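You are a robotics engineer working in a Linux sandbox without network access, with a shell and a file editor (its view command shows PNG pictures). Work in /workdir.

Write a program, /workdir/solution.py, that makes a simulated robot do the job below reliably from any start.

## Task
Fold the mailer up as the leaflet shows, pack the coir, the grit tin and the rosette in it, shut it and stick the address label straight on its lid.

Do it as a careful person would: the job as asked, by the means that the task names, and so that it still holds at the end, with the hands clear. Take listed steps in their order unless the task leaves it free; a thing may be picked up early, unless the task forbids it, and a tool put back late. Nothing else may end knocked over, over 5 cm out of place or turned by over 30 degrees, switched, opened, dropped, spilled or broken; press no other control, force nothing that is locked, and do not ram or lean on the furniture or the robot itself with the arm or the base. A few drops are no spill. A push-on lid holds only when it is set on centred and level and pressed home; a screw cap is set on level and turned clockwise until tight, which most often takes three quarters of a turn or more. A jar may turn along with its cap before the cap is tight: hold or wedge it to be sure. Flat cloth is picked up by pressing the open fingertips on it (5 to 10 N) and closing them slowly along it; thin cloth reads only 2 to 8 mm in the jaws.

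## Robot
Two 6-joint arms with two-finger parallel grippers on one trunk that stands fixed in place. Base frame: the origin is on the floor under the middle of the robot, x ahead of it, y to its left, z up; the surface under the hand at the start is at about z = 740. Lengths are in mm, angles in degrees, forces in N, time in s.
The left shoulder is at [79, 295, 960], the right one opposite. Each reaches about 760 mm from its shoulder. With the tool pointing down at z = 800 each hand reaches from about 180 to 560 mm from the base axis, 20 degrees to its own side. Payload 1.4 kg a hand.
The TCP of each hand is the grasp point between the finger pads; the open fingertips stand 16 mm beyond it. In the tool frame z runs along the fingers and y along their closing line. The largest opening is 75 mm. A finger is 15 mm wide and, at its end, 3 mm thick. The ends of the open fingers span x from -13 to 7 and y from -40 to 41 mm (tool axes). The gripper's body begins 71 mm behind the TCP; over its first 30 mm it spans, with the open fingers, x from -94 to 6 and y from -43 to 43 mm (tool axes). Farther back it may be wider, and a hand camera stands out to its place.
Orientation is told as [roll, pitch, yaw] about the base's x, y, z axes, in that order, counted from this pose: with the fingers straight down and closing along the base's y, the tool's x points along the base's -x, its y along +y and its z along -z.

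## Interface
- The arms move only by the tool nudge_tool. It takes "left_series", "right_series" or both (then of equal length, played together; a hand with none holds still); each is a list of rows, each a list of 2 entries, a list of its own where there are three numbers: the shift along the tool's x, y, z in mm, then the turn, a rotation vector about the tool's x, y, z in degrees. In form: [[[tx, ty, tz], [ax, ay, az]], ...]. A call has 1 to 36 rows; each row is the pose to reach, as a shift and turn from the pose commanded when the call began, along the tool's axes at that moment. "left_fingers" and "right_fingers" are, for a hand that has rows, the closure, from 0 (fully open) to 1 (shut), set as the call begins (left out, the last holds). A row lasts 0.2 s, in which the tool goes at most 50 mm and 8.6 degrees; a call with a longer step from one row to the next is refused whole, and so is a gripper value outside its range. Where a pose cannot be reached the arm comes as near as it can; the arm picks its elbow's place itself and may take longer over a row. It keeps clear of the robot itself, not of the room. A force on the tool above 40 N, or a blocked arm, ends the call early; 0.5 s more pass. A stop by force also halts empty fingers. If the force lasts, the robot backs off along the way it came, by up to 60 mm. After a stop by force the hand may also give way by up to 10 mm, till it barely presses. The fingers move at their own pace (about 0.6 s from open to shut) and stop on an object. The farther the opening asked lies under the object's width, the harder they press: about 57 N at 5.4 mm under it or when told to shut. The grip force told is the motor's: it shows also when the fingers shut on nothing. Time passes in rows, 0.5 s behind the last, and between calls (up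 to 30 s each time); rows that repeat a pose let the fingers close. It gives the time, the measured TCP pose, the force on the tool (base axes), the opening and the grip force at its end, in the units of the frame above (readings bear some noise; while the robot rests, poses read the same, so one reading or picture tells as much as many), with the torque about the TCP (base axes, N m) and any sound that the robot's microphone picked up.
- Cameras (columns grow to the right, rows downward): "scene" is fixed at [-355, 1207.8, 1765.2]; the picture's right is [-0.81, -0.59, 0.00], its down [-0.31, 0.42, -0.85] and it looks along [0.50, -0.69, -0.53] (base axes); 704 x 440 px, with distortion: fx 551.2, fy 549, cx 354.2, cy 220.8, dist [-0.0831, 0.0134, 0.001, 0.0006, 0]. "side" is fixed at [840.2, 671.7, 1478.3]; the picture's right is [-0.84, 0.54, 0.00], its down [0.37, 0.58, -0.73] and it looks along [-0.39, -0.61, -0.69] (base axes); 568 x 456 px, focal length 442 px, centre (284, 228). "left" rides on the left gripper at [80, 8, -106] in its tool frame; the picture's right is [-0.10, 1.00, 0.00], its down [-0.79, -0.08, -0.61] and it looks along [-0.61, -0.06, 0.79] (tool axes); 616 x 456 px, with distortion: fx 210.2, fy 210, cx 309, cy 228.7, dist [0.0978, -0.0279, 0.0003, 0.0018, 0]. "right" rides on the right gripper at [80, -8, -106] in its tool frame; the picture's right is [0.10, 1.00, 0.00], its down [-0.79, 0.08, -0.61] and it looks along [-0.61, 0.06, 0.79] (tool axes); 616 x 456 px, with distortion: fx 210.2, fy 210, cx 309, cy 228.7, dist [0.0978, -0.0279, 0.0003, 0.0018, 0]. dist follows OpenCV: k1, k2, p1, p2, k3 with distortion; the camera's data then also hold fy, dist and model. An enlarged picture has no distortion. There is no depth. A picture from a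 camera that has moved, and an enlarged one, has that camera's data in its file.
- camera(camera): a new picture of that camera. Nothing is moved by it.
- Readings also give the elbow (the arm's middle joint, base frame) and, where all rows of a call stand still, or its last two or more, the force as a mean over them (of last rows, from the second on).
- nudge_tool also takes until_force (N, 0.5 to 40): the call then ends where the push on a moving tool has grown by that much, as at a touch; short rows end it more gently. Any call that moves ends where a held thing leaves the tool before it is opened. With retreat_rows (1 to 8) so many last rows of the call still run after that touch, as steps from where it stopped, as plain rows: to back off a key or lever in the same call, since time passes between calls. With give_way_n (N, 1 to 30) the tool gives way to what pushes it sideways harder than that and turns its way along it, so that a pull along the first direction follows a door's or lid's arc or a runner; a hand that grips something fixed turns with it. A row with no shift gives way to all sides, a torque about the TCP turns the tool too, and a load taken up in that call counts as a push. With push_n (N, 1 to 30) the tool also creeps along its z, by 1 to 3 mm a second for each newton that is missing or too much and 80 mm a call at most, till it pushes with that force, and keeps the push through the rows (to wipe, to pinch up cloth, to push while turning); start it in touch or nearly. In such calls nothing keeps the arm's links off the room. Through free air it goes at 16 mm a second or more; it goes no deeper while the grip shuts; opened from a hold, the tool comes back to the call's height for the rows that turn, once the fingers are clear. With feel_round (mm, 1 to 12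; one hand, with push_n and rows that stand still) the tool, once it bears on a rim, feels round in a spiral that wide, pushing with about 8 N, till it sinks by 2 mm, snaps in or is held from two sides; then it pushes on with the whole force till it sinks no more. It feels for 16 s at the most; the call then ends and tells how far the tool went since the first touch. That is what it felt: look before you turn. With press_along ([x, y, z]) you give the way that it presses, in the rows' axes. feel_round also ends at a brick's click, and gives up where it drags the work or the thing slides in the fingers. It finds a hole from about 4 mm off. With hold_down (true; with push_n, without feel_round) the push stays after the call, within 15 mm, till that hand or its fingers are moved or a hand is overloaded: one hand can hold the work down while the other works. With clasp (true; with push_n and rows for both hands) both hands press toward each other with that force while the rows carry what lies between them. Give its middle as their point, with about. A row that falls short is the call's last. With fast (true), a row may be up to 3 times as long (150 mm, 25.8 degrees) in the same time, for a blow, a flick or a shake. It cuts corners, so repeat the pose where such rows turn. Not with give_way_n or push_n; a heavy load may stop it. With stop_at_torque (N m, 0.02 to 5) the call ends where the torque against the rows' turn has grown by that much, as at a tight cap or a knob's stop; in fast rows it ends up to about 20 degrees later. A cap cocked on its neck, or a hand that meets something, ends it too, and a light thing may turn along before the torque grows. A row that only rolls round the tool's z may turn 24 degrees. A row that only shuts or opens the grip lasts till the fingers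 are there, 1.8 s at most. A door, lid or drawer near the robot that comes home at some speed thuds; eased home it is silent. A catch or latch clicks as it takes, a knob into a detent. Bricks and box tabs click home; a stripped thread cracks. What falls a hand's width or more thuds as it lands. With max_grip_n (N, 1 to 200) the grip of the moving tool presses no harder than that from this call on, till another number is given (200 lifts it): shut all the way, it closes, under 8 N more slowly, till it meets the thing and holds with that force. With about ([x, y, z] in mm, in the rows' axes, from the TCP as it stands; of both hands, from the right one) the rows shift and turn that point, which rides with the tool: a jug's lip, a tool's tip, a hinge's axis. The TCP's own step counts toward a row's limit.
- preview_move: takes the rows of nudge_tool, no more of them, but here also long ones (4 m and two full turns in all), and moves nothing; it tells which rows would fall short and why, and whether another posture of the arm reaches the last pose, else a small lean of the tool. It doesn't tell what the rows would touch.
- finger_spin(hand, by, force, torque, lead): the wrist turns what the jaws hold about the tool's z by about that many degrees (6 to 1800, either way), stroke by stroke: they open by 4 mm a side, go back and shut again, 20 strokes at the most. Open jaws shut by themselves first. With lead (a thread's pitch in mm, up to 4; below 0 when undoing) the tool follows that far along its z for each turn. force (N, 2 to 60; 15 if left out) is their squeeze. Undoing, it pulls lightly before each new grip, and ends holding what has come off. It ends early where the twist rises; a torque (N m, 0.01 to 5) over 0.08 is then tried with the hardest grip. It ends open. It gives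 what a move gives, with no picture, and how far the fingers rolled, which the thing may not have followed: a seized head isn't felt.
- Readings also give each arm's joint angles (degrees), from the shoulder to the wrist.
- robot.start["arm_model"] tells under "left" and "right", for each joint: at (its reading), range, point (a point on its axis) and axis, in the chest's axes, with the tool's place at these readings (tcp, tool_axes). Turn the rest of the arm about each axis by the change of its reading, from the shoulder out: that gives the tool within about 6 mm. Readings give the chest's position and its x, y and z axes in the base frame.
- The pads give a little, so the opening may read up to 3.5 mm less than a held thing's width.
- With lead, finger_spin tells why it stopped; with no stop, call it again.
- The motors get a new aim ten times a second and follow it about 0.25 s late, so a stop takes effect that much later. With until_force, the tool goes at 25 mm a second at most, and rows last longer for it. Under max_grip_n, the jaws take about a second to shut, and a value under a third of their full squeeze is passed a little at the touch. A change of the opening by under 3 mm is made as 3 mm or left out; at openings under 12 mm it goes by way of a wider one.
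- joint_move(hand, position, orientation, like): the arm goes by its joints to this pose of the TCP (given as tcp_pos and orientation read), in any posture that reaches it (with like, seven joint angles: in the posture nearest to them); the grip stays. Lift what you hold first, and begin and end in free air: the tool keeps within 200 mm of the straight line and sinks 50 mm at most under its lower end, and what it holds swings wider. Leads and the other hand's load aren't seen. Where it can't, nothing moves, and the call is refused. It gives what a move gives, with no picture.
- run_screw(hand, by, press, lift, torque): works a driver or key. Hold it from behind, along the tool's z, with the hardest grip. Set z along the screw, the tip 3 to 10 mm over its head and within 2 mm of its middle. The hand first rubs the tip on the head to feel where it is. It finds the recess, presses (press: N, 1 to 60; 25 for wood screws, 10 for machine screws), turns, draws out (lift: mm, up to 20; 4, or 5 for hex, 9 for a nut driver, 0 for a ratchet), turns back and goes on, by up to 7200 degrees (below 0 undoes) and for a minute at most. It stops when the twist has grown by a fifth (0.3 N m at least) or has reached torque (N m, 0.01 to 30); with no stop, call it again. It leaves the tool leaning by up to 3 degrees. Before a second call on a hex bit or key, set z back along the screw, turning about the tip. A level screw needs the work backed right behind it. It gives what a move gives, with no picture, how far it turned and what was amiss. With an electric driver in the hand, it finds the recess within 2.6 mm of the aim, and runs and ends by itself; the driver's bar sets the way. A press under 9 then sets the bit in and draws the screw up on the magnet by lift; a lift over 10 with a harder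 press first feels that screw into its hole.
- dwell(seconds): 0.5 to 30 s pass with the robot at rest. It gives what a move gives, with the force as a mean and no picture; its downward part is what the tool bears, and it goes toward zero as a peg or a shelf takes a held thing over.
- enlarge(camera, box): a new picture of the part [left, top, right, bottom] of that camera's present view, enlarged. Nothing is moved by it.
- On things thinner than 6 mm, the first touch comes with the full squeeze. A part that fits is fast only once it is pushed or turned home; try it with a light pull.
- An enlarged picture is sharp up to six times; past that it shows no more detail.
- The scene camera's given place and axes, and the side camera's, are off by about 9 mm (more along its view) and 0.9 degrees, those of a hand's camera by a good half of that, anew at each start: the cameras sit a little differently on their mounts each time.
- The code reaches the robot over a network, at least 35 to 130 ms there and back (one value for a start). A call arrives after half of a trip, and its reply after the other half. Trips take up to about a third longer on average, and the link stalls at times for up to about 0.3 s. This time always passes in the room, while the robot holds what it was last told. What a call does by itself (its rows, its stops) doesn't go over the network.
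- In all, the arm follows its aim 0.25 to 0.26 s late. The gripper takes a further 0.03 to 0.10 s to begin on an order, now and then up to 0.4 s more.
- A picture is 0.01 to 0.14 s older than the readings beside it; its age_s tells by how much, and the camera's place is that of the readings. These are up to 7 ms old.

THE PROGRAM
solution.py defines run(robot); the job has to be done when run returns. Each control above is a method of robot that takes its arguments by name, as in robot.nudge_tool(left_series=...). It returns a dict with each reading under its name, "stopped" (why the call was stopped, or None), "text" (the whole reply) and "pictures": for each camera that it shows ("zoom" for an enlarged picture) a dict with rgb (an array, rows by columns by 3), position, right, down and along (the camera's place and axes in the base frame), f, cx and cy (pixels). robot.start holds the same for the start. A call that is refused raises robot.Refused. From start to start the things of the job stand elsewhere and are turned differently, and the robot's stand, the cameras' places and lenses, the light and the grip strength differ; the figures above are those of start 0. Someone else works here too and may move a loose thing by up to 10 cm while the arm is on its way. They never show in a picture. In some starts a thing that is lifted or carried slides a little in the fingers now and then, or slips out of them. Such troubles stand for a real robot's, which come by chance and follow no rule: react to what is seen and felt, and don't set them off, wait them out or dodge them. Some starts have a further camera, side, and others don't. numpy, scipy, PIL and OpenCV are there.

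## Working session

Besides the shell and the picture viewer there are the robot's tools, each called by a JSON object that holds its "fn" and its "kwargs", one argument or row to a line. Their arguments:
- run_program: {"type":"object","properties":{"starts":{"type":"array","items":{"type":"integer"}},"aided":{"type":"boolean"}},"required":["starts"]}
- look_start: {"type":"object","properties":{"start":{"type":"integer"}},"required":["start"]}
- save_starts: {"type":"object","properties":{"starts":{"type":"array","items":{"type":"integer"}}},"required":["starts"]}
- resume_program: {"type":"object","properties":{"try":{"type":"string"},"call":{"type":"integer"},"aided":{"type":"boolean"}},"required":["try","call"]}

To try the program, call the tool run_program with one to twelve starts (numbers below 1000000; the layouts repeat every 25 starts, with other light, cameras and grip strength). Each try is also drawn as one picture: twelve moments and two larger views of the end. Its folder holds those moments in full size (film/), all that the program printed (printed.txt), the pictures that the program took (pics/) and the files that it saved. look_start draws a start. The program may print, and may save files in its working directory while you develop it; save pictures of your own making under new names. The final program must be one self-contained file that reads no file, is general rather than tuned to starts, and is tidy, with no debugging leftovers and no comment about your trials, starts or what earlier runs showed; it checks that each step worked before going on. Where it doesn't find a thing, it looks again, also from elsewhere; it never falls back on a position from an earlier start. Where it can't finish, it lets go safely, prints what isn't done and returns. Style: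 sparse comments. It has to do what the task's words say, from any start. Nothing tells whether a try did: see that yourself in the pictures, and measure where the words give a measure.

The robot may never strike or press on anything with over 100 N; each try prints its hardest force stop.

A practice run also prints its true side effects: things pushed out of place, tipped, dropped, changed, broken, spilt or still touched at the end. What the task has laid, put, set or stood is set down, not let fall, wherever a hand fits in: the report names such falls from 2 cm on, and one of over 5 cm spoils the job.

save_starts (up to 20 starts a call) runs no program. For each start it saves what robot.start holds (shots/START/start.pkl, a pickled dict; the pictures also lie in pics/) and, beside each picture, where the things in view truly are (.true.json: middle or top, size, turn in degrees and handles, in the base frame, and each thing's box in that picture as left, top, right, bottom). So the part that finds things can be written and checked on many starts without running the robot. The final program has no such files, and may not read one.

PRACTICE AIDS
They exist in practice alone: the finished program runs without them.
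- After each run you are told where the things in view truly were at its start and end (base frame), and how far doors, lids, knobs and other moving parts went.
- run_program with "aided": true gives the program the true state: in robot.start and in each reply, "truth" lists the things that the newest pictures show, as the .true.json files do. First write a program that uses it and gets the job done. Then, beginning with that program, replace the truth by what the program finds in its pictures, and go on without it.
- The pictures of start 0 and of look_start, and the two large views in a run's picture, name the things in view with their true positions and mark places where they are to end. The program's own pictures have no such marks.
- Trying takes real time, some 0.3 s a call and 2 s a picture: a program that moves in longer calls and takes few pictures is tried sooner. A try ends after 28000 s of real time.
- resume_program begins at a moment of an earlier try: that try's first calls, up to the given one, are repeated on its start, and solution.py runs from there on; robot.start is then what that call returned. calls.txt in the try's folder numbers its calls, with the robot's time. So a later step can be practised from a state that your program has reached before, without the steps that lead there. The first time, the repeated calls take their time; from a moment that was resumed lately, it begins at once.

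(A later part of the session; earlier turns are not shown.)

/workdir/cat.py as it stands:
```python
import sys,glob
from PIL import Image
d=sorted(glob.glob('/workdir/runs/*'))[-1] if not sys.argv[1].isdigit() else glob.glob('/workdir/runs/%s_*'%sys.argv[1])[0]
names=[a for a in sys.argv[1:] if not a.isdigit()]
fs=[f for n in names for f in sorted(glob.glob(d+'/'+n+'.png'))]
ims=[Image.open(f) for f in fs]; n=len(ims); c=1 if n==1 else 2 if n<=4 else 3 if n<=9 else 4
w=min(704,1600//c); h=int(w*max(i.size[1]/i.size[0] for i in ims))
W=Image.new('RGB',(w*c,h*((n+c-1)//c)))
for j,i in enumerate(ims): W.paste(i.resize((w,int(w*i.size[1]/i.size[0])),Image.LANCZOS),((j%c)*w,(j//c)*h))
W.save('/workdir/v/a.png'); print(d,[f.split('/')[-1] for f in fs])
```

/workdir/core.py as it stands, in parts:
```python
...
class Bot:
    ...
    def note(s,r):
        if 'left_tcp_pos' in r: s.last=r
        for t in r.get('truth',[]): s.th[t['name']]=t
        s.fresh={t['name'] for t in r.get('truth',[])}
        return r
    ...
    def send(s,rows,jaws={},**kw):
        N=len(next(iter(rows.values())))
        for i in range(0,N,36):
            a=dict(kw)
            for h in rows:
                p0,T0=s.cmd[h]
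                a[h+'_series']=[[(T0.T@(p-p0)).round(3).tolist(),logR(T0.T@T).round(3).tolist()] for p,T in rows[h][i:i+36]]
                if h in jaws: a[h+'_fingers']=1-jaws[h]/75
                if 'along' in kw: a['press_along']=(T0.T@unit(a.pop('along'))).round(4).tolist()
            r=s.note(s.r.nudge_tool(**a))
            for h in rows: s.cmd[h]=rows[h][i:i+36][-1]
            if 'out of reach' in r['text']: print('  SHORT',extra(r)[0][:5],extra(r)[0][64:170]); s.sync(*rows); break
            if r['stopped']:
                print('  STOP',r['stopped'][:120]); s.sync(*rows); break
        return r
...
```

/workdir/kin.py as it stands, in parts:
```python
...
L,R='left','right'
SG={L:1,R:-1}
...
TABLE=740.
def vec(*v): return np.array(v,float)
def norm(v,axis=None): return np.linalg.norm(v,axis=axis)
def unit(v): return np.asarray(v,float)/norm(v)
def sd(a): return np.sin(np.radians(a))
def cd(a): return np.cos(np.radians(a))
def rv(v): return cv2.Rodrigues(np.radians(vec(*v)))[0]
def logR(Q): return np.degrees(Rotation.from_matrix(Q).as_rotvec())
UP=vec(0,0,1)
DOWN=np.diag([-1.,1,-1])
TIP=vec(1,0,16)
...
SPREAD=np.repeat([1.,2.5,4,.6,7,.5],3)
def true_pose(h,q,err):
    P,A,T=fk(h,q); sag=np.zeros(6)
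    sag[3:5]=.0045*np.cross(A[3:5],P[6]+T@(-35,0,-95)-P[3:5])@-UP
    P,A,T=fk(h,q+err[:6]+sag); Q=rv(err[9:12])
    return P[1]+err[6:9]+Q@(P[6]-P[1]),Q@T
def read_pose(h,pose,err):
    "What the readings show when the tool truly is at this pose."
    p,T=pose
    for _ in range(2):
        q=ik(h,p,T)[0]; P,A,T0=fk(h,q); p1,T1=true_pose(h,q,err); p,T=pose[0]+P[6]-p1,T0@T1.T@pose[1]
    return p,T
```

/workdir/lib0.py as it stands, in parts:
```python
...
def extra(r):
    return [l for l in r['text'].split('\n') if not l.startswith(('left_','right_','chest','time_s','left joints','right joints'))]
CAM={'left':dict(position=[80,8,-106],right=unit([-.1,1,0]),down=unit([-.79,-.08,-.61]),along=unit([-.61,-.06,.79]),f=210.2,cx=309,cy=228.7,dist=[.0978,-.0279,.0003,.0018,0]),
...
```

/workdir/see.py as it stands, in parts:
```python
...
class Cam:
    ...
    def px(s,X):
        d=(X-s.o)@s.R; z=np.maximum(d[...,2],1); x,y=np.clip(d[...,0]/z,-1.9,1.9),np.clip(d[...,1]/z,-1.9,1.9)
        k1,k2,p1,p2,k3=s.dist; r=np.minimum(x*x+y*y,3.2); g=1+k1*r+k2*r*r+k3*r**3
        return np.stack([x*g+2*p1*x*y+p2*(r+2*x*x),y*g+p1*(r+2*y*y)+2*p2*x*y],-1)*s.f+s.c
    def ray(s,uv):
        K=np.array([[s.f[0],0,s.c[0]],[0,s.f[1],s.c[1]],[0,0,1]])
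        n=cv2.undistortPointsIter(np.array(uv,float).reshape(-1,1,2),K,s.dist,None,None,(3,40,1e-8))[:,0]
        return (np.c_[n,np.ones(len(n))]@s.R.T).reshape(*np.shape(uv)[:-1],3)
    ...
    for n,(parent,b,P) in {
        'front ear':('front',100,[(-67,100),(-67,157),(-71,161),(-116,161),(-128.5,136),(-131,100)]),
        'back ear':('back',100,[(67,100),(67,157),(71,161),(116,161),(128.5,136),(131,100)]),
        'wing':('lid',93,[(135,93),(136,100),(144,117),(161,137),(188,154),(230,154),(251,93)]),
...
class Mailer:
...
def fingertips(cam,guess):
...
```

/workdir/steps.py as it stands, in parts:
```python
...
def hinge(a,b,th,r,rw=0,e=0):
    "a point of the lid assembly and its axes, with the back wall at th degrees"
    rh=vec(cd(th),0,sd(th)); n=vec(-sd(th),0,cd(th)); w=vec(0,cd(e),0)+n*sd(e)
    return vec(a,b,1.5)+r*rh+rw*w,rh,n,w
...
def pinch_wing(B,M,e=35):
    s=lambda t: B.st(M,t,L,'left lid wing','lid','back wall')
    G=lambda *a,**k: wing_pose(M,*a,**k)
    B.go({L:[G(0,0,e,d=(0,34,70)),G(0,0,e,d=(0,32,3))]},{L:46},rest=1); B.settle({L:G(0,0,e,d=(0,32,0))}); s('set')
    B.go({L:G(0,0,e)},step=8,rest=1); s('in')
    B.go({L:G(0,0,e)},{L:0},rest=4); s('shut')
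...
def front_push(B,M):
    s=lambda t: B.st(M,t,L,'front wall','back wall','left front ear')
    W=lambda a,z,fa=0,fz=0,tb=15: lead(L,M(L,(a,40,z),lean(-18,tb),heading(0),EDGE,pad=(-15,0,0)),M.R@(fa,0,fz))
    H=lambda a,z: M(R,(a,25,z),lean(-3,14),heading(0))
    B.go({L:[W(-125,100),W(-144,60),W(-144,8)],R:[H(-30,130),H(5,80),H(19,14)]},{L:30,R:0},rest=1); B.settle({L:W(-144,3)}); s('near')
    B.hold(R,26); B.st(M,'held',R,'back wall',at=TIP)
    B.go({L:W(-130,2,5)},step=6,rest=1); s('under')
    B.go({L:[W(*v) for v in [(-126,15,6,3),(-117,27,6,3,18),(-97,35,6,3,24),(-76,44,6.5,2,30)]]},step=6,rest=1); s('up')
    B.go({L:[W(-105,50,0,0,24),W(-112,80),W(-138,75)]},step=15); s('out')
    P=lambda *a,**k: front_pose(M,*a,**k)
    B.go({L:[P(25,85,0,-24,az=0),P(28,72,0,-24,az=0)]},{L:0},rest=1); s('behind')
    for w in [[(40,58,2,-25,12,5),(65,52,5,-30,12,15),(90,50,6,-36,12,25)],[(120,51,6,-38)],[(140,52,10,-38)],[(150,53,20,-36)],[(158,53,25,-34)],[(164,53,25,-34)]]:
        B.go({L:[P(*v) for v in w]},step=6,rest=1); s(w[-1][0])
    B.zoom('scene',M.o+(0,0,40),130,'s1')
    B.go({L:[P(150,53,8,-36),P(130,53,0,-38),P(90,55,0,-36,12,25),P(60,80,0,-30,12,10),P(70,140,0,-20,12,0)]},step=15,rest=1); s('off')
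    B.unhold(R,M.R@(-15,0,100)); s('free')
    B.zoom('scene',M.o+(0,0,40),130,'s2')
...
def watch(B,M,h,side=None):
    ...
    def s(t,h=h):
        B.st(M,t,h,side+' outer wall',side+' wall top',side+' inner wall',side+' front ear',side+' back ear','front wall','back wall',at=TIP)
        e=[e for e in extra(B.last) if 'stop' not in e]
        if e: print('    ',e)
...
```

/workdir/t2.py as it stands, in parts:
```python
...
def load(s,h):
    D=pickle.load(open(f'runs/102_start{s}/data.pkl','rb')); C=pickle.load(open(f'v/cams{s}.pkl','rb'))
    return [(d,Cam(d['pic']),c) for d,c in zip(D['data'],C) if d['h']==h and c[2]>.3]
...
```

```bash
cd /workdir; cat > bot.py <<'E'
from see import *
JOINTS=[0,1,3,4,5,6]
def lean(ahead=0,out=0):
    "Direction from fingertip to wrist for a lean away from the robot and outward."
    return unit([np.tan(np.radians(ahead)),np.tan(np.radians(out)),1])
def slant(rise,around): return vec(cd(rise)*sd(around),cd(rise)*cd(around),sd(rise))
def heading(c):
    "The camera's side of the hand: 0 is outward, -90 is toward the robot."
    return vec(sd(c),cd(c),0)
class Frame:
    "A place on the table. Each hand sees it mirrored: a runs away from the robot and b outward."
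    def __init__(s,x,y,yaw):
        s.o=vec(x,y,TABLE); s.yaw=yaw; s.R=rv((0,0,yaw))
    def axes(s,h): return s.R*(1,SG[h],1)
    def __call__(s,h,tip,up=UP,cam=-90,at=TIP,pad=None):
        A=s.axes(h); T=axes(-A@up,A@(heading(cam) if np.isscalar(cam) else vec(*cam))); p=s.o+A@vec(*tip)-T@at
        if pad is not None: p=p-T[:,1]*np.sign(T[:,1]@A@vec(*pad))*norm(pad)
        return p,T
    def local(s,h,X): return s.axes(h).T@(X-s.o)
    def moved(s,a=0,b=0,turn=0): return Frame(*(s.o+s.R@(a,b,0))[:2],s.yaw+turn)
def reading(r,h):
    T=Rotation.from_euler('xyz',r[h+'_orientation'],degrees=True).as_matrix()@DOWN
    return vec(*r[h+'_tcp_pos']),T,vec(*r[h+'_joint angles'])[JOINTS]
class Shot:
    "A hand's picture, with the camera's place in the tool's axes."
    def __init__(s,h,picture,r):
        s.h=h; s.cam=Cam(picture); p,T,s.q=reading(r,h); s.mount=T.T@(s.cam.o-p),T.T@s.cam.R
    def place(s,err):
        p,T=true_pose(s.h,s.q,err)
        return p+T@(s.mount[0]+err[12:15]),T@rv(err[15:])@s.mount[1]
    def view(s,err):
        s.cam.o,s.cam.R=s.place(err[s.h])
        return s.cam
def calibrate(sights,tips,blank):
    "Both arms' errors and the blank's place, from where each picture shows the blank and the fingertips."
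    def unpack(z): return {L:z[:18]*SPREAD,R:z[18:36]*SPREAD},Mailer(blank.o+(*z[36:38]*30,0),rv(UP*z[38]*5)@blank.R)
    def misfit(z):
        err,box=unpack(z); out=[]
        for shot,o,Q in sights:
            o1,Q1=shot.place(err[shot.h]); d=np.r_[(box.o+box.R@(o+160*Q[:,2])-o1-160*Q1[:,2])/.9,np.degrees(cv2.Rodrigues(box.R@Q@Q1.T)[0][:,0])/.22]
            out+=list(d/np.sqrt(1+norm(d)/4))
        for shot,rays,points in tips:
            e=err[shot.h]; d=(points-shot.mount[0]-e[12:15])@rv(e[15:])@shot.mount[1]; d=(d[:,:2]/d[:,2:]-rays).ravel()*300
            out+=list(d/np.sqrt(1+norm(d)/4))
        return np.r_[out,z]
    return unpack(least_squares(misfit,np.zeros(39),method='lm',ftol=1e-4).x)
def sight(shot,box):
    return shot,box.R.T@(shot.cam.o-box.o),box.R.T@shot.cam.R
def tip_sight(shot,width):
    points=vec((6.2,-2-width/2,16),(6.2,2+width/2,16)) if width>10 else vec((5.9,0,16))
    cam=shot.cam; found=fingertips(cam,cam.px((points-shot.mount[0])@shot.mount[1]@cam.R.T+cam.o))
    return [] if found is None else [(shot,(cam.ray(found)@cam.R)[:,:2],points)]
E
cat > t1.py <<'E'
from t2 import load
from bot import *
import time,pickle
np.set_printoptions(precision=1,suppress=True,linewidth=170)
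for s in (15,3,8):
    D=pickle.load(open(f'runs/102_start{s}/data.pkl','rb')); m=D['truth']['mailer']; box=Mailer((*m['centre'][:2],740),rv([0,0,m['yaw']+90]))
    S={};tips=[]
    for h in SG:
        S[h]=[]
        for k,(d,cam,c) in enumerate(load(s,h)):
            r={h+'_orientation':Rotation.from_matrix(d['pose'][1]@DOWN).as_euler('xyz',degrees=True),h+'_tcp_pos':d['pose'][0],h+'_joint angles':d['q']}
            sh=Shot(h,d['pic'],r); S[h].append((sh,box.R.T@(c[0]-box.o),box.R.T@c[1]))
            if k in (3,5,26): tips+=tip_sight(sh,75 if k==26 else 0)
    for n in (4,6,8,12,27):
        t=time.time(); err,b=calibrate([x for h in SG for x in [x for x in S[h] if n==27 or x[0].q[5]<40][:n]],tips,box); o=[]
        for h in SG:
            e=np.array([b.o+b.R@(o_+142*Q[:,2])-sh.place(err[h])[0]-142*sh.place(err[h])[1][:,2] for sh,o_,Q in S[h]]); o+=[np.sqrt((e**2).mean(0)),round(norm(e,1).max(),1),err[h][12:15]]
        print(s,n,*o,b.o-box.o,'%.1fs'%(time.time()-t))
    pickle.dump((err,b.o-box.o,logR(b.R@box.R.T)),open(f'v/err{s}.pkl','wb'))
E
python3 t1.py
```

```text
15 4 [0.8 1.  1.2] 3.4 [-7.4  5.9  7.9] [1.1 1.7 0.8] 4.6 [-0.7 -4.6 -2.5] [-2.8 -7.   0. ] 0.5s
15 6 [0.8 1.1 0.8] 2.7 [-7.2  5.9  7.7] [0.9 1.4 0.9] 4.1 [-0.9 -5.2 -2.4] [-2.3 -7.6  0. ] 0.8s
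15 8 [0.9 0.9 0.6] 2.9 [-6.9  5.7  7.1] [0.9 1.3 0.8] 3.8 [-0.8 -5.  -2.4] [-2.9 -7.9  0. ] 1.2s
15 12 [0.8 0.8 0.8] 3.1 [-6.9  5.7  8. ] [0.8 1.2 0.8] 3.7 [-0.9 -4.9 -2.8] [-3.3 -7.8  0. ] 1.8s
15 27 [0.8 0.8 0.6] 2.5 [-6.9  5.7  8.1] [0.8 0.7 0.6] 2.5 [-2.  -4.5 -1.4] [-2.5 -7.6  0. ] 3.9s
3 4 [1.1 1.3 1.1] 3.7 [-3.1  2.6 12.1] [0.9 0.8 0.6] 2.9 [-3.2  3.2  5. ] [-1.7  4.6  0. ] 0.6s
3 6 [1. 1. 1.] 3.1 [-3.   2.7 12. ] [0.9 0.6 0.6] 2.8 [-2.9  3.3  4.6] [-2.7  4.8  0. ] 0.9s
3 8 [0.9 1.  0.8] 2.6 [-3.1  2.8 12.2] [1.  0.6 0.6] 3.0 [-3.   3.4  4.5] [-2.8  4.6  0. ] 1.1s
3 12 [0.7 0.9 0.7] 2.6 [-2.9  2.9 12.2] [1.1 0.7 0.6] 3.0 [-3.4  3.2  4.6] [-3.4  4.9  0. ] 1.7s
3 27 [0.7 0.8 0.5] 2.5 [-2.6  2.9 11.9] [0.8 0.6 0.5] 2.2 [-3.4  3.2  4.7] [-2.9  4.9  0. ] 3.9s
8 4 [1.1 1.1 0.8] 3.7 [-6.   0.2  8. ] [1.1 1.2 0.8] 3.0 [ 11.4   1.6 -14.6] [ 3.4 -2.   0. ] 0.7s
8 6 [1.2 1.1 0.7] 3.6 [-6.4  0.1  8.2] [1.2 1.  0.8] 3.4 [ 11.8   2.2 -14.9] [ 2.2 -2.1  0. ] 1.1s
8 8 [1.2 1.1 0.7] 3.9 [-6.1  0.   8.1] [1.1 1.1 0.9] 3.3 [ 12.    2.  -15.2] [ 2.6 -1.9  0. ] 1.5s
8 12 [0.9 1.1 0.8] 3.1 [-5.4 -0.3  7.1] [1.  1.1 0.8] 2.8 [ 12.1   2.3 -15.1] [ 1.2 -1.1  0. ] 2.1s
8 27 [1.  1.  0.7] 2.7 [-5.9 -0.5  7.9] [0.9 1.  0.8] 2.7 [ 11.9   2.1 -15.3] [ 1.6 -1.5  0. ] 4.0s
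```

```bash
cd /workdir; cat >> bot.py <<'E'
class Failed(Exception):
    "A step did not work."
class Bot:
    "The two arms, commanded and read in true poses."
    def __init__(s,robot):
        s.robot=robot; s.last=robot.start; s.err={h:np.zeros(18) for h in SG}; s.cmd={}; s.pressed={}; s.stop=None
        s.sync(L,R)
    def call(s,name,**kw):
        r=getattr(s.robot,name)(**kw)
        if 'left_tcp_pos' in r: s.last=r
        return r
    def pose(s,h):
        p,T,q=reading(s.last,h); P,_,T0=fk(h,q); p1,T1=true_pose(h,q,s.err[h])
        return p+p1-P[6],T1@T0.T@T
    def tip(s,h,at=TIP):
        p,T=s.pose(h)
        return p+T@at
    def force(s,h): return vec(*s.last.get(h+'_mean force',s.last[h+'_wrist_force']))
    def width(s,h): return s.last[h+'_grip_width']
    def sync(s,*hands):
        for h in hands: s.cmd[h]=s.pose(h)
    def level(s,h): s.cmd[h]=np.r_[s.cmd[h][0][:2],s.pose(h)[0][2]],s.cmd[h][1]
    def send(s,rows,jaws=None,along=None,**options):
        "Plays poses; tells whether all of them were played."
        for i in range(0,len(next(iter(rows.values()))),36):
            args=dict(options)
            for h in rows:
                p0,T0=read_pose(h,s.cmd[h],s.err[h]); poses=[read_pose(h,row,s.err[h]) for row in rows[h][i:i+36]]
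                args[h+'_series']=[[(T0.T@(p-p0)).round(3).tolist(),logR(T0.T@T).round(3).tolist()] for p,T in poses]
                if jaws and h in jaws: args[h+'_fingers']=1-jaws[h]/75
                if along is not None: args['press_along']=(s.cmd[h][1].T@unit(along)).round(4).tolist()
                s.cmd[h]=rows[h][i:i+36][-1]
            r=s.call('nudge_tool',**args); s.stop=r['stopped'] or ('out of reach' if 'out of reach' in r['text'] else None)
            if s.stop:
                s.sync(*rows)
                return False
        return True
    def go(s,ways,jaws=None,step=25,turn=6,rest=0,**options):
        "Moves the hands together through their lists of poses."
        ways={h:[s.cmd[h]]+(w if isinstance(w,list) else [w]) for h,w in ways.items()}; rows={h:[] for h in ways}
        for k in range(1,max(map(len,ways.values()))):
            legs={h:(w[min(k-1,len(w)-1)],w[min(k,len(w)-1)]) for h,w in ways.items()}
            n=1+int(max(max(norm(b[0]-a[0])/step,norm(logR(a[1].T@b[1]))/turn) for a,b in legs.values()))
            for h,(a,b) in legs.items():
                d=logR(a[1].T@b[1]); rows[h]+=[(a[0]+(b[0]-a[0])*i/n,a[1]@rv(d*i/n)) for i in range(1,n+1)]
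        return s.send({h:w+w[-1:]*rest for h,w in rows.items()},jaws,**options)
    def shift(s,ways,jaws=None,**options):
        return s.send({h:[(s.cmd[h][0]+d,s.cmd[h][1]) for d in ds] for h,ds in ways.items()},jaws,**options)
    def jaws(s,h,width,rows=2,**options): return s.shift({h:[0*UP]*rows},{h:width},**options)
    def settle(s,*hands,tries=2,tol=1.2):
        "Takes out what a hand in free air stands off its command."
        goal=dict(s.cmd)
        for _ in range(tries):
            off={h:goal[h][0]-s.pose(h)[0] for h in hands}
            if max(map(norm,off.values()))<tol: break
            if not s.shift({h:[d*min(.8,12/(norm(d)+1e-9))]*2 for h,d in off.items()}): return
        s.cmd.update(goal)
    def turn(s,h,axis,angle,at,step=3,jaws=None,**options):
        p,T=s.cmd[h]; c=p+T@at; n=int(abs(angle)/step)+1; turns=[rv(axis*angle*min(1,i/n)) for i in range(1,n+2)]
        return s.send({h:[(c+Q@(p-c),Q@T) for Q in turns]},jaws,**options)
    def feel(s,h,force=8):
        "Lowers the hand till it stands on something."
        for rows in (5,3,3,3,3,3):
            z=s.tip(h)[2]; s.shift({h:[0*UP]*rows},push_n=force,along=-UP)
            if z-s.tip(h)[2]<1 or s.force(h)[2]>force+1: break
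        s.level(h)
    def hold(s,h,force=22):
        s.feel(h); s.pressed[h]=0*UP; more=force-8
        for _ in range(3):
            d=give(h,s.pose(h),-UP*more,TIP); n=int(norm(d)/8)+1; s.pressed[h]=s.pressed[h]+d
            s.shift({h:[d*min(1,i/n) for i in range(1,n+2)]}); more=force+2-s.force(h)[2]
            if more<5: break
    def unhold(s,h,away=50*UP):
        d=-s.pressed.pop(h,0*UP); s.shift({h:[d/2,d,d]+[d+away*i/3 for i in (1,2,3,3)]}); s.sync(h)
    def shot(s,h):
        r=s.call('camera',camera=h)
        return Shot(h,r['pictures'][h],s.last)
def give(h,pose,force,at):
    "How far the command has to lead for a fingertip to push with this force."
    P,A,T=fk(h,ik(h,*pose)[0]); J=np.cross(A,(P[6]+T@at-P[:6])/1000).T
    return 1000*J@(J.T@force/STIFFNESS)
def lead(h,pose,force,at=EDGE): return pose[0]+give(h,pose,force,at),pose[1]
E
cat > dev.py <<'E'
import sys, pickle, glob, os, traceback
from bot import *
from PIL import Image
np.set_printoptions(precision=1,suppress=True,linewidth=200)
FULL={'front':'front wall','back':'back wall','lid':'lid','tuck':'tuck flap'}
for k in SG: FULL.update({k+' '+a:k+' '+b for a,b in [('front ear',)*2,('back ear',)*2,('wing','lid wing'),('outer','outer wall'),('top','wall top'),('inner','inner wall')]})
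def extra(r): return [l for l in r['text'].split('\n') if l and not l.startswith(('left_','right_','chest','time_s','left joints','right joints'))]
class Dev(Bot):
    n=0; gauge=None
    def __init__(s,robot):
        s.th={}; s.note(robot.start); super().__init__(robot)
    def note(s,r):
        for t in r.get('truth',[]): s.th[t['name']]=t
        if r.get('truth'): s.fresh={t['name'] for t in r['truth']}
    def call(s,name,**kw):
        s.n+=1; r=super().call(name,**kw); s.note(r)
        if name!='camera' and name!='enlarge':
            for e in extra(r): print('    #%d'%s.n,e[:50]+'..'+e[64:170] if 'out of reach' in e else e[:130])
        return r
    def set_gauge(s,box):
        if 'mailer' not in s.th: return
        m=s.th['mailer']; Q=box.R@rv((0,0,-m['yaw']-90)); s.gauge=Q,box.o-Q@(*m['centre'][:2],740); print('gauge',box.o[:2]-m['centre'][:2],logR(Q)[2].round(1))
    def X(s,p): return s.gauge[0]@p+s.gauge[1]
    def truth(s):
        m=s.th['mailer']; return Frame(*s.X(m['centre'])[:2],m['yaw']+90+logR(s.gauge[0])[2])
    def angles(s): return {n:s.th['mailer '+f]['now'] for n,f in FULL.items() if 'mailer '+f in s.th}
    def st(s,M,tag,h,*names,at=TIP,side=None):
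        if 'mailer' not in s.th: return print(tag,h[0],M.local(h,s.tip(h,at)).round(),'F',s.force(h).round(),'w%.0f'%s.width(h))
        T=s.truth(); d=M.R.T@(T.o-M.o); full=lambda n:'mailer '+FULL.get(n,FULL.get((side or h)+' '+n))
        A=' '.join('%s=%s'%(''.join(w[0] for w in n.split()) if ' ' in n else n[:3],'%.0f'%s.th[full(n)]['now'] if full(n) in s.fresh else '?') for n in names)
        print(tag,h[0],M.local(h,s.tip(h,at)).round().astype(int),'F',(M.axes(h).T@s.force(h)).round().astype(int),'w%.0f'%s.width(h),A,'M %.0f %.0f r%.0f t%.0f'%(*d[:2],T.yaw-M.yaw,s.th['mailer']['tilt']))
    def all(s): print('  ALL',' | '.join(f"{n} {a:.0f}" for n,a in s.angles().items() if abs(a)>2),'| M',s.truth().o[:2],'%.0f'%s.truth().yaw)
    def pic(s,cam,name=None):
        p=s.call('camera',camera=cam)['pictures'][cam]
        if name: Image.fromarray(p['rgb']).save(name+'.png')
        return p
    def zoom(s,cam,X,w,name):
        if not hasattr(s,'cams'): s.cams={}
        if cam not in s.cams: s.cams[cam]=Cam(s.pic(cam))
        c=s.cams[cam].px(X); H,W=s.cams[cam].rgb.shape[:2]; h=w*H/W; x=np.clip(c[0],w,W-w); y=np.clip(c[1],h,H-h)
        Image.fromarray(s.call('enlarge',camera=cam,box=[int(x-w),int(y-h),int(x+w),int(y+h)])['pictures']['zoom']['rgb']).save(name+'.png')
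    def __getstate__(s): return {k:v for k,v in s.__dict__.items() if k!='robot'}
def key(r): return '/workdir/ck/%.1f_%.1f_%.1f.pkl'%(r['time_s'],*r['left_tcp_pos'][:2])
def mark(B,stage):
    B.stage=stage; os.makedirs('/workdir/ck',exist_ok=True); pickle.dump(B,open(key(B.last),'wb')); print('== %s /%d t=%.0f'%(stage,B.n,B.last['time_s']))
def begin(robot):
    sys.stdout=open('log.txt','w',buffering=1)
    if robot.start['time_s']==0: B=Dev(robot); B.stage=None; return B
    fs=[f for f in glob.glob('/workdir/ck/*_%.1f_%.1f.pkl'%tuple(robot.start['left_tcp_pos'][:2])) if abs(float(f.split('/')[-1].split('_')[0])-robot.start['time_s'])<40]
    if not fs: B=Dev(robot); B.stage='?'; return B
    B=pickle.load(open(max(fs,key=os.path.getmtime),'rb')); B.robot=robot; return B
def play(robot,stages,until=None):
    B=begin(robot); names=[n for n,f in stages]
    for n,f in stages[names.index(B.stage) if B.stage else 0:]:
        mark(B,n)
        if n==until: return
        try: f(B)
        except Failed as e: print('FAILED',e); B.all(); return
    mark(B,'end')
E
cat > job.py <<'E'
from bot import *
def watch(B,M,h,*names,**k): return lambda t,h=h: B.st(M,t,h,*names,**k)  #D
def side_watch(B,M,h): return watch(B,M,h,'outer','top','inner','front ear','back ear','front','back',side=h)  #D
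def ear_pose(M,h,end,angle,r,wall,z,off,cam,ahead,out,force):
    "end is -1 for a front ear and 1 for a back ear."
    n=vec(-end*cd(angle),-sd(angle),0); p=vec(end*(64+z*cd(wall)/sd(wall)-r*sd(angle)),100+r*cd(angle),z)-n*off
    return lead(h,M(h,p,lean(ahead,out),cam,vec(4,0,16)),M.axes(h)@n*force)
def back_ear(B,M,h,start=-35,wall=84):
    s=watch(B,M,h,'back ear','back','front',at=vec(4,0,16))
    def P(angle,r=45,off=4,force=2,z=36):
        grip=[np.interp(angle,[-55,0,30,60,90,120,150],v) for v in ([240,240,228,212,202,200,200],[5,-10,-20,-27,-28,-31,-35],[34,34,32,30,22,20,20])]
        return ear_pose(M,h,1,angle,r,wall,z,off,*grip,force)
    B.go({h:[P(0,110,0,0,120),P(start,92,26,0,50),P(start,90,26,0),P(start,40,24,0)]},{h:0},rest=1); s('behind')
    for w in [[(start,36),(0,34)],[(30,34),(60,35)],[(90,36),(120,38)],[(140,40),(160,42)]]:
        B.go({h:[P(*v) for v in w]},step=8,rest=1); s(w[-1][0])
    B.go({h:[P(120,44,4,0),P(85,48,8,0),P(70,55,14,0),P(70,55,14,0,90)]},step=15,rest=1); s('off')
def front_ear(B,M,h,wall=80):
    s=watch(B,M,h,'front ear','front','back',at=vec(4,0,16))
    P=lambda angle,r=45,off=4,force=2,z=36: ear_pose(M,h,-1,angle,r,wall,z,off,208,-6+max(0,angle)/25,8+max(0,angle)/12,force)
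    B.go({h:[P(0,52,24,0,100),P(0,50,24,0)]},{h:0},rest=1); s('behind')
    for w in [[(20,42),(45,42),(70,42)],[(90,42),(120,42)],[(140,44),(165,44)]]:
        B.go({h:[P(*v) for v in w]},step=8,rest=1); s(w[-1][0])
    B.go({h:[P(120,44,4,0),P(85,48,8,0),P(70,55,14,0),P(70,55,14,0,90)]},step=15,rest=1); s('off')
def side_pose(M,h,b,z,out,w=0,force=(0,0),finger=-1,ahead=-29,a=-12):
    "finger is -1 for the inner finger and 1 for the outer one."
    up=unit(vec(np.tan(np.radians(ahead)),sd(out),cd(out)))
    return lead(h,M(h,(a,b,z),up,pad=vec(0,finger*cd(out),-finger*sd(out))*(w/2+1e-3)),M.axes(h)@vec(0,*force),TIP)
E
cat > solution.py <<'E'
import sys; sys.path.insert(0,'/workdir')
from dev import *
from job import *
def run(robot):
    B=begin(robot); B.n=150
    B.err,d,w=pickle.load(open('/workdir/v/err15.pkl','rb')); Q=rv(w); c=vec(368,19,740); B.gauge=Q,c+d-Q@c; B.sync(L,R)
    B.pic('scene'); M=B.truth(); B.all(); s=side_watch(B,M,R); s('L',L); s('R')
    back_ear(B,M,R,-30,89); front_ear(B,M,R,89); B.all()
    B.zoom('scene',M.o+(0,0,40),130,'s1'); B.pic(R,'s2'); B.pic(L,'s3')
    mark(B,'x')
E
```

```text
(no output)
```

{"fn": "resume_program", "kwargs": {
  "try": "101_start15",
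  "call": 150,
  "aided": true
}}

```text
start 15: the program ran to its end; ended at 346 s after 16 calls; force stops 0; side effects: parcel left front ear is still touched; parcel left back ear is still touched; picture: runs/103_start15/film.png
truly, at the start (base frame, mm): mailer middle [368.0, 19.0, 741.0], turned -91.0 degrees; coir middle [482.0, 425.0, 760.0], turned -83.0 degrees; mailer inside top [372.0, 19.0, 743.0], turned -91.0 degrees; grit tin middle [398.0, 415.0, 760.0], turned -83.0 degrees; rosette middle [315.0, 407.0, 766.0], turned -83.0 degrees; address label middle [375.0, -320.0, 815.0], turned -100.0 degrees; mailer right front ear middle [269.0, -109.0, 741.0], turned to -0.0 degrees (shut 90.0, open 0.0); mailer front wall middle [269.0, 20.0, 741.0], turned to 0.0 degrees (shut 90.0, open 0.0); mailer right outer wall middle [366.0, -119.0, 741.0], turned to 0.0 degrees (shut 90.0, open 0.0); mailer right wall top middle [365.0, -157.0, 741.0], turned to 0.0 degrees (shut 90.0, open 0.0); mailer right inner wall middle [365.0, -194.0, 741.0], turned to 0.0 degrees (shut 90.0, open 0.0); mailer left front ear middle [272.0, 149.0, 741.0], turned to -0.0 degrees (shut 90.0, open 0.0); mailer right back ear middle [463.0, -111.0, 741.0], turned to 0.0 degrees (shut 90.0, open 0.0); mailer back wall middle [466.0, 18.0, 741.0], turned to -0.0 degrees (shut 90.0, open 0.0); mailer left outer wall middle [369.0, 157.0, 741.0], turned to 0.0 degrees (shut 90.0, open 0.0); goods board middle [398.0, 415.0, 744.0], turned -83.0 degrees
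truly, at the end (base frame, mm): mailer middle [374.0, 84.0, 741.0], turned -95.0 degrees; coir middle [482.0, 425.0, 760.0], turned -83.0 degrees; mailer inside top [378.0, 83.0, 743.0], turned -95.0 degrees; grit tin middle [398.0, 415.0, 760.0], turned -83.0 degrees; rosette middle [315.0, 407.0, 766.0], turned -83.0 degrees; address label middle [375.0, -320.0, 815.0], turned -100.0 degrees; mailer left back ear middle [417.0, 179.0, 775.0], turned to 92.6 degrees (shut 90.0, open 0.0); mailer left front ear middle [346.0, 185.0, 775.0], turned to 93.1 degrees (shut 90.0, open 0.0); mailer left outer wall middle [385.0, 221.0, 742.0], turned to 0.2 degrees (shut 90.0, open 0.0); mailer right front ear middle [330.0, -17.0, 775.0], turned to 82.7 degrees (shut 90.0, open 0.0); mailer left wall top middle [389.0, 259.0, 742.0], turned to 0.2 degrees (shut 90.0, open 0.0); mailer right lid wing middle [430.0, -39.0, 874.0], turned to 0.2 degrees (shut 90.0, open 0.0); mailer right back ear middle [401.0, -24.0, 775.0], turned to 79.9 degrees (shut 90.0, open 0.0); mailer right outer wall middle [363.0, -54.0, 742.0], turned to 0.4 degrees (shut 90.0, open 0.0); mailer right wall top middle [359.0, -92.0, 742.0], turned to 0.2 degrees (shut 90.0, open 0.0); mailer back wall middle [438.0, 78.0, 776.0], turned to 89.9 degrees (shut 90.0, open 0.0)
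truly, parts that move: mailer right front ear turns from 90 (shut) to 0 (open) degrees: -0 at the start, -0 to 160.5 on the way, 82.7 at the end; mailer front wall turns from 90 (shut) to 0 (open) degrees: 0 at the start, 0 to 92.2 on the way, 89 at the end; mailer right outer wall turns from 90 (shut) to 0 (open) degrees: 0 at the start, 0 to 0.7 on the way, 0.4 at the end; mailer right wall top turns from 90 (shut) to 0 (open) degrees: 0 at the start, 0 to 0.3 on the way, 0.2 at the end; mailer right inner wall turns from 90 (shut) to 0 (open) degrees: 0 at the start, 0 to 6.4 on the way, 6.4 at the end; mailer left front ear turns from 90 (shut) to 0 (open) degrees: -0 at the start, -0 to 93.4 on the way, 93.1 at the end; mailer right back ear turns from 90 (shut) to 0 (open) degrees: 0 at the start, -27.1 to 154.6 on the way, 79.9 at the end; mailer back wall turns from 90 (shut) to 0 (open) degrees: -0 at the start, -0 to 91.4 on the way, 89.9 at the end
```

```bash
cd /workdir; ./lg; python3 cat.py 's?'
```

```text
  ALL front 89 | back 90 | left front ear 90 | left back ear 90 | left wing 5 | left inner 13 | M [373.5  70.3] -4
L l [ 12 101  17] F [-3  3  2] w2 out=0 top=? inn=? fe=1 be=? fro=89 bac=90 M 0 0 r0 t0
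R r [-75  85  99] F [-1  0 -4] w30 out=0 top=? inn=? fe=1 be=? fro=89 bac=90 M 0 0 r0 t0
behind r [ 99 121  37] F [ 8 -3 -3] w0 be=-27 bac=90 fro=89 M 1 0 r0 t0
0 r [ 58 135  36] F [ 6 -1 -3] w0 be=4 bac=90 fro=? M -4 3 r-3 t0
60 r [ 29 121  35] F [ 6  0 -4] w0 be=53 bac=? fro=? M -4 4 r-3 t0
120 r [28 83 40] F [-3  5  2] w0 be=124 bac=90 fro=? M -2 4 r-2 t0
160 r [43 65 37] F [-1  4  4] w0 be=155 bac=90 fro=? M -0 4 r-1 t0
off r [ 18 131  90] F [ 1  0 -4] w0 be=80 bac=? fro=? M -0 4 r-1 t0
behind r [-93 151  38] F [0 2 3] w0 fe=1 fro=? bac=90 M -0 4 r-1 t0
70 r [-27 119  39] F [-5  5  1] w0 fe=64 fro=? bac=? M 2 4 r0 t0
120 r [-31  86  37] F [-3  4  2] w0 fe=107 fro=89 bac=90 M -1 6 r-2 t0
165 r [-53  63  34] F [ 6 -3 -3] w0 fe=160 fro=89 bac=90 M -1 6 r-2 t0
off r [-21 130  91] F [ 0  0 -4] w0 fe=83 fro=? bac=90 M -1 6 r-2 t0
  ALL front 89 | back 90 | left front ear 93 | left back ear 93 | left wing 5 | left inner 13 | right front ear 83 | right back ear 80 | right inner 6 | M [372.6  76.3] -6
== x /166 t=345
166 346.1 s camera
/workdir/runs/103_start15 ['s1.png', 's2.png', 's3.png']
```

View /workdir/v/a.png

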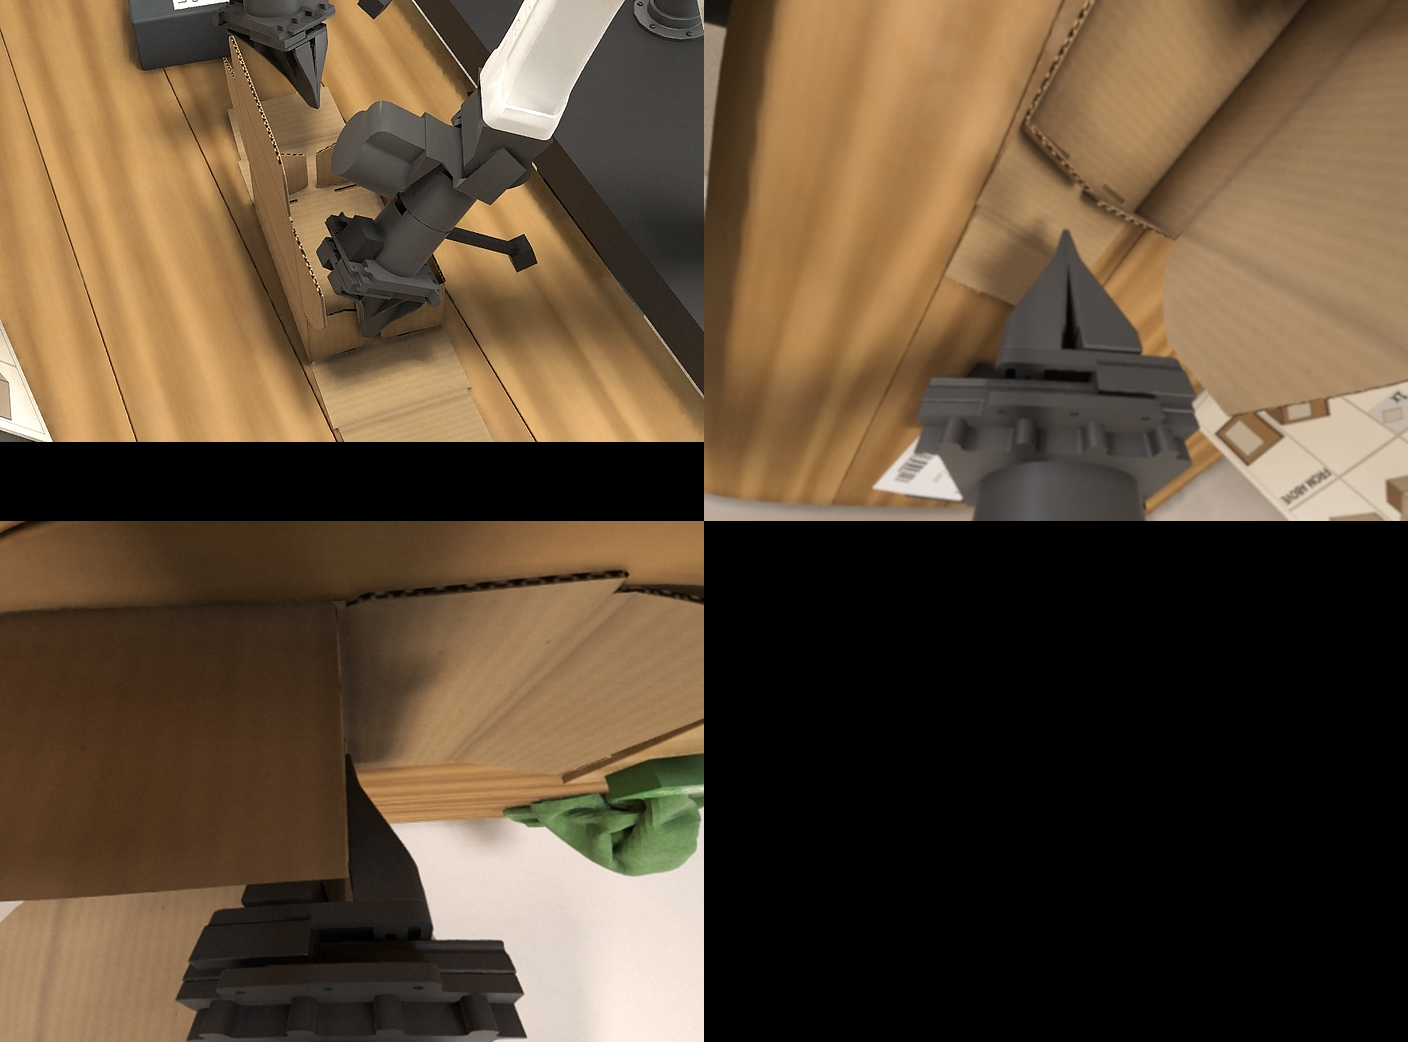

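```bash
cd /workdir; cat >> job.py <<'E'
def raise_side(B,M,h,tilt=7):
    s=side_watch(B,M,h); S=lambda *a,**k: side_pose(M,h,*a,**k)
    o=OTHER[h]; flat=B.cmd[o]
    B.turn(o,M.R@(SG[h],0,0),tilt,TIP); s('tilted')
    B.go({h:[S(200,150,20),S(272,90,30),S(275,18,30)]},{h:0},rest=1); s('near')
    B.go({h:[S(230,18,32),S(228,34,32,0,(-3,1))]},step=8,rest=1); s('under')
    B.go({h:[S(*v) for v in [(218,48,32,0,(-3,1)),(200,66,35,0,(-2,1))]],o:flat},step=8,turn=2,rest=1); s('up')
def roll(B,M,h):
    s=side_watch(B,M,h); S=lambda *a,**k: side_pose(M,h,*a,**k)
    B.go({h:S(165,92,36,0,(-2,0))},step=8,rest=1); s('up')
    B.go({h:S(135,100,38,0,(-2,0))},step=8,rest=1); s('up')
    B.go({h:S(104,110,42,75,(-3,0))},{h:75},step=8,rest=1); s('open')
    B.go({h:S(72,102,45,75,(-3,-2))},step=8,rest=1); s('over')
    B.zoom('scene',M.o+(0,-60,40),90,'s1')
    B.go({h:S(54,72,45,75,(0,-4))},step=8,rest=1); s('down')
    for w,out in [(60,36),(45,27),(30,16),(18,6),(0,0)]:
        B.go({h:S(105,24,out,max(w,10),(-4,0),1)},{h:w},rest=2,max_grip_n=30); s(w)
        if w==45: B.zoom('scene',M.o+(0,-60,40),90,'s2')
    B.zoom('scene',M.o+(0,-60,40),90,'s3')
E
cat > solution.py <<'E'
import sys; sys.path.insert(0,'/workdir')
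from dev import *
from job import *
def run(robot):
    B=begin(robot); M=B.truth(); s=side_watch(B,M,R)
    B.go({R:[M(R,(-40,140,150),lean(-15,15),-130),side_pose(M,R,200,150,20)]})
    raise_side(B,M,R); mark(B,'x'); M=B.truth(); roll(B,M,R); B.all(); B.pic(R,'s4')
    mark(B,'x')
E
```

```text
(no output)
```

{"fn": "resume_program", "kwargs": {
  "try": "103_start15",
  "call": 166,
  "aided": true
}}

```text
start 15: the program crashed; ended at 346 s after 0 calls; force stops 0; side effects: parcel left front ear is still touched; parcel left back ear is still touched; picture: runs/104_start15/film.png
truly, at the start (base frame, mm): mailer middle [368.0, 19.0, 741.0], turned -91.0 degrees; coir middle [482.0, 425.0, 760.0], turned -83.0 degrees; mailer inside top [372.0, 19.0, 743.0], turned -91.0 degrees; grit tin middle [398.0, 415.0, 760.0], turned -83.0 degrees; rosette middle [315.0, 407.0, 766.0], turned -83.0 degrees; address label middle [375.0, -320.0, 815.0], turned -100.0 degrees; mailer right front ear middle [269.0, -109.0, 741.0], turned to -0.0 degrees (shut 90.0, open 0.0); mailer front wall middle [269.0, 20.0, 741.0], turned to 0.0 degrees (shut 90.0, open 0.0); mailer right outer wall middle [366.0, -119.0, 741.0], turned to 0.0 degrees (shut 90.0, open 0.0); mailer right wall top middle [365.0, -157.0, 741.0], turned to 0.0 degrees (shut 90.0, open 0.0); mailer right inner wall middle [365.0, -194.0, 741.0], turned to 0.0 degrees (shut 90.0, open 0.0); mailer left front ear middle [272.0, 149.0, 741.0], turned to -0.0 degrees (shut 90.0, open 0.0); mailer right back ear middle [463.0, -111.0, 741.0], turned to 0.0 degrees (shut 90.0, open 0.0); mailer back wall middle [466.0, 18.0, 741.0], turned to -0.0 degrees (shut 90.0, open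 0.0); mailer left outer wall middle [369.0, 157.0, 741.0], turned to 0.0 degrees (shut 90.0, open 0.0); goods board middle [398.0, 415.0, 744.0], turned -83.0 degrees
truly, at the end (base frame, mm): mailer middle [374.0, 84.0, 741.0], turned -95.0 degrees; coir middle [482.0, 425.0, 760.0], turned -83.0 degrees; mailer inside top [378.0, 83.0, 743.0], turned -95.0 degrees; grit tin middle [398.0, 415.0, 760.0], turned -83.0 degrees; rosette middle [315.0, 407.0, 766.0], turned -83.0 degrees; address label middle [375.0, -320.0, 815.0], turned -100.0 degrees; mailer left back ear middle [417.0, 179.0, 775.0], turned to 92.6 degrees (shut 90.0, open 0.0); mailer left front ear middle [346.0, 185.0, 775.0], turned to 93.1 degrees (shut 90.0, open 0.0); mailer left outer wall middle [385.0, 221.0, 742.0], turned to 0.2 degrees (shut 90.0, open 0.0); mailer right front ear middle [330.0, -17.0, 775.0], turned to 82.7 degrees (shut 90.0, open 0.0); mailer left wall top middle [389.0, 259.0, 742.0], turned to 0.2 degrees (shut 90.0, open 0.0); mailer right lid wing middle [430.0, -39.0, 874.0], turned to 0.2 degrees (shut 90.0, open 0.0); mailer right back ear middle [401.0, -24.0, 775.0], turned to 79.9 degrees (shut 90.0, open 0.0); mailer right outer wall middle [363.0, -54.0, 742.0], turned to 0.4 degrees (shut 90.0, open 0.0); mailer right wall top middle [359.0, -92.0, 742.0], turned to 0.2 degrees (shut 90.0, open 0.0); mailer back wall middle [438.0, 78.0, 776.0], turned to 89.9 degrees (shut 90.0, open 0.0)
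truly, parts that move: mailer right front ear turns from 90 (shut) to 0 (open) degrees: -0 at the start, -0 to 160.5 on the way, 82.7 at the end; mailer front wall turns from 90 (shut) to 0 (open) degrees: 0 at the start, 0 to 89.2 on the way, 89 at the end; mailer right outer wall turns from 90 (shut) to 0 (open) degrees: 0 at the start, 0 to 0.4 on the way, 0.4 at the end; mailer right wall top turns from 90 (shut) to 0 (open) degrees: 0 at the start, 0 to 0.2 on the way, 0.2 at the end; mailer right inner wall turns from 90 (shut) to 0 (open) degrees: 0 at the start, 0 to 6.4 on the way, 6.4 at the end; mailer left front ear turns from 90 (shut) to 0 (open) degrees: -0 at the start, -0 to 93.4 on the way, 93.1 at the end; mailer right back ear turns from 90 (shut) to 0 (open) degrees: 0 at the start, -27.1 to 154.6 on the way, 79.9 at the end; mailer back wall turns from 90 (shut) to 0 (open) degrees: -0 at the start, -0 to 89.9 on the way, 89.9 at the end
Traceback (most recent call last):
  File "solution.py", line 5, in run
    B=begin(robot); M=B.truth(); s=side_watch(B,M,R)
                      ~~~~~~~^^
  File "/workdir/dev.py", line 25, in truth
    m=s.th['mailer']; return Frame(*s.X(m['centre'])[:2],m['yaw']+90+logR(s.gauge[0])[2])
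                                    ~~~^^^^^^^^^^^^^
  File "/workdir/dev.py", line 23, in X
    def X(s,p): return s.gauge[0]@p+s.gauge[1]
                       ~~~~~~~^^^
TypeError: 'NoneType' object is not subscriptable
```

```bash
cd /workdir; ./lg; python3 cat.py 's?'
```

```text
  File "solution.py", line 5, in run
    B=begin(robot); M=B.truth(); s=side_watch(B,M,R)
                      ~~~~~~~^^
  File "/workdir/dev.py", line 25, in truth
    m=s.th['mailer']; return Frame(*s.X(m['centre'])[:2],m['yaw']+90+logR(s.gauge[0])[2])
                                    ~~~^^^^^^^^^^^^^
  File "/workdir/dev.py", line 23, in X
    def X(s,p): return s.gauge[0]@p+s.gauge[1]
166 346.1 s cameraTraceback (most recent call last):
  File "/workdir/cat.py", line 7, in <module>
    w=min(704,1600//c); h=int(w*max(i.size[1]/i.size[0] for i in ims))
                                ~~~^^^^^^^^^^^^^^^^^^^^^^^^^^^^^^^^^^
ValueError: max() iterable argument is empty
```

```bash
cd /workdir; python3 - <<'E'
s=open('dev.py').read()
s=s.replace('''    fs=[f for f in glob.glob('/workdir/ck/*_%.1f_%.1f.pkl'%tuple(robot.start['left_tcp_pos'][:2])) if abs(float(f.split('/')[-1].split('_')[0])-robot.start['time_s'])<40]
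''','''    now=vec(robot.start['time_s'],*robot.start['left_tcp_pos'][:2]); far=lambda f: round(norm((vec(*map(float,f.split('/')[-1][:-4].split('_')))-now)*(.5,1,1)),2)
    fs=[f for f in glob.glob('/workdir/ck/*.pkl') if far(f)<3]
''').replace("max(fs,key=os.path.getmtime)","min(fs,key=far)")
open('dev.py','w').write(s)
E
```

```text
(no output)
```

{"fn": "resume_program", "kwargs": {
  "try": "103_start15",
  "call": 166,
  "aided": true
}}

```text
start 15: the program ran to its end; ended at 375 s after 19 calls; force stops 2, the hardest at 52 N; side effects: parcel left back ear is still touched; parcel right side is still touched; parcel right inner is still touched; parcel left front ear is still touched; picture: runs/105_start15/film.png
truly, at the start (base frame, mm): mailer middle [368.0, 19.0, 741.0], turned -91.0 degrees; coir middle [482.0, 425.0, 760.0], turned -83.0 degrees; mailer inside top [372.0, 19.0, 743.0], turned -91.0 degrees; grit tin middle [398.0, 415.0, 760.0], turned -83.0 degrees; rosette middle [315.0, 407.0, 766.0], turned -83.0 degrees; address label middle [375.0, -320.0, 815.0], turned -100.0 degrees; mailer right front ear middle [269.0, -109.0, 741.0], turned to -0.0 degrees (shut 90.0, open 0.0); mailer front wall middle [269.0, 20.0, 741.0], turned to 0.0 degrees (shut 90.0, open 0.0); mailer right outer wall middle [366.0, -119.0, 741.0], turned to 0.0 degrees (shut 90.0, open 0.0); mailer right wall top middle [365.0, -157.0, 741.0], turned to 0.0 degrees (shut 90.0, open 0.0); mailer right inner wall middle [365.0, -194.0, 741.0], turned to 0.0 degrees (shut 90.0, open 0.0); mailer left front ear middle [272.0, 149.0, 741.0], turned to -0.0 degrees (shut 90.0, open 0.0); mailer right back ear middle [463.0, -111.0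, 741.0], turned to 0.0 degrees (shut 90.0, open 0.0); mailer back wall middle [466.0, 18.0, 741.0], turned to -0.0 degrees (shut 90.0, open 0.0); mailer left outer wall middle [369.0, 157.0, 741.0], turned to 0.0 degrees (shut 90.0, open 0.0); goods board middle [398.0, 415.0, 744.0], turned -83.0 degrees
truly, at the end (base frame, mm): mailer middle [389.0, 126.0, 744.0], turned -92.0 degrees; coir middle [482.0, 425.0, 760.0], turned -83.0 degrees; mailer inside top [393.0, 125.0, 746.0], turned -92.0 degrees; grit tin middle [398.0, 415.0, 760.0], turned -83.0 degrees; rosette middle [315.0, 407.0, 766.0], turned -83.0 degrees; address label middle [375.0, -320.0, 815.0], turned -100.0 degrees; mailer right inner wall middle [386.0, 54.0, 809.0], turned to 98.4 degrees (shut 90.0, open 0.0); mailer right wall top middle [385.0, 21.0, 814.0], turned to 7.3 degrees (shut 90.0, open 0.0); mailer left back ear middle [428.0, 216.0, 780.0], turned to 103.3 degrees (shut 90.0, open 0.0); mailer right outer wall middle [385.0, 22.0, 776.0], turned to 90.4 degrees (shut 90.0, open 0.0); mailer right front ear middle [331.0, 27.0, 784.0], turned to 90.6 degrees (shut 90.0, open 0.0); mailer left outer wall middle [395.0, 263.0, 749.0], turned to 0.4 degrees (shut 90.0, open 0.0); mailer left front ear middle [337.0, 216.0, 789.0], turned to 111.2 degrees (shut 90.0, open 0.0); mailer left wall top middle [396.0, 301.0, 750.0], turned to 0.2 degrees (shut 90.0, open 0.0); mailer right lid wing middle [449.0, 1.0, 873.0], turned to -1.5 degrees (shut 90.0, open 0.0); mailer back wall middle [452.0, 122.0, 779.0], turned to 91.4 degrees (shut 90.0, open 0.0)
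truly, parts that move: mailer right front ear turns from 90 (shut) to 0 (open) degrees: -0 at the start, -0 to 90.9 on the way, 90.6 at the end; mailer front wall turns from 90 (shut) to 0 (open) degrees: 0 at the start, 0 to 89.1 on the way, 60.6 at the end; mailer right outer wall turns from 90 (shut) to 0 (open) degrees: 0 at the start, 0 to 90.4 on the way, 90.4 at the end; mailer right wall top turns from 90 (shut) to 0 (open) degrees: 0 at the start, 0 to 42.7 on the way, 7.3 at the end; mailer right inner wall turns from 90 (shut) to 0 (open) degrees: 0 at the start, 0 to 99.3 on the way, 98.4 at the end; mailer left front ear turns from 90 (shut) to 0 (open) degrees: -0 at the start, -0 to 111.2 on the way, 111.2 at the end; mailer right back ear turns from 90 (shut) to 0 (open) degrees: 0 at the start, 0 to 91.4 on the way, 90.2 at the end; mailer back wall turns from 90 (shut) to 0 (open) degrees: -0 at the start, -0 to 91.5 on the way, 91.4 at the end
```

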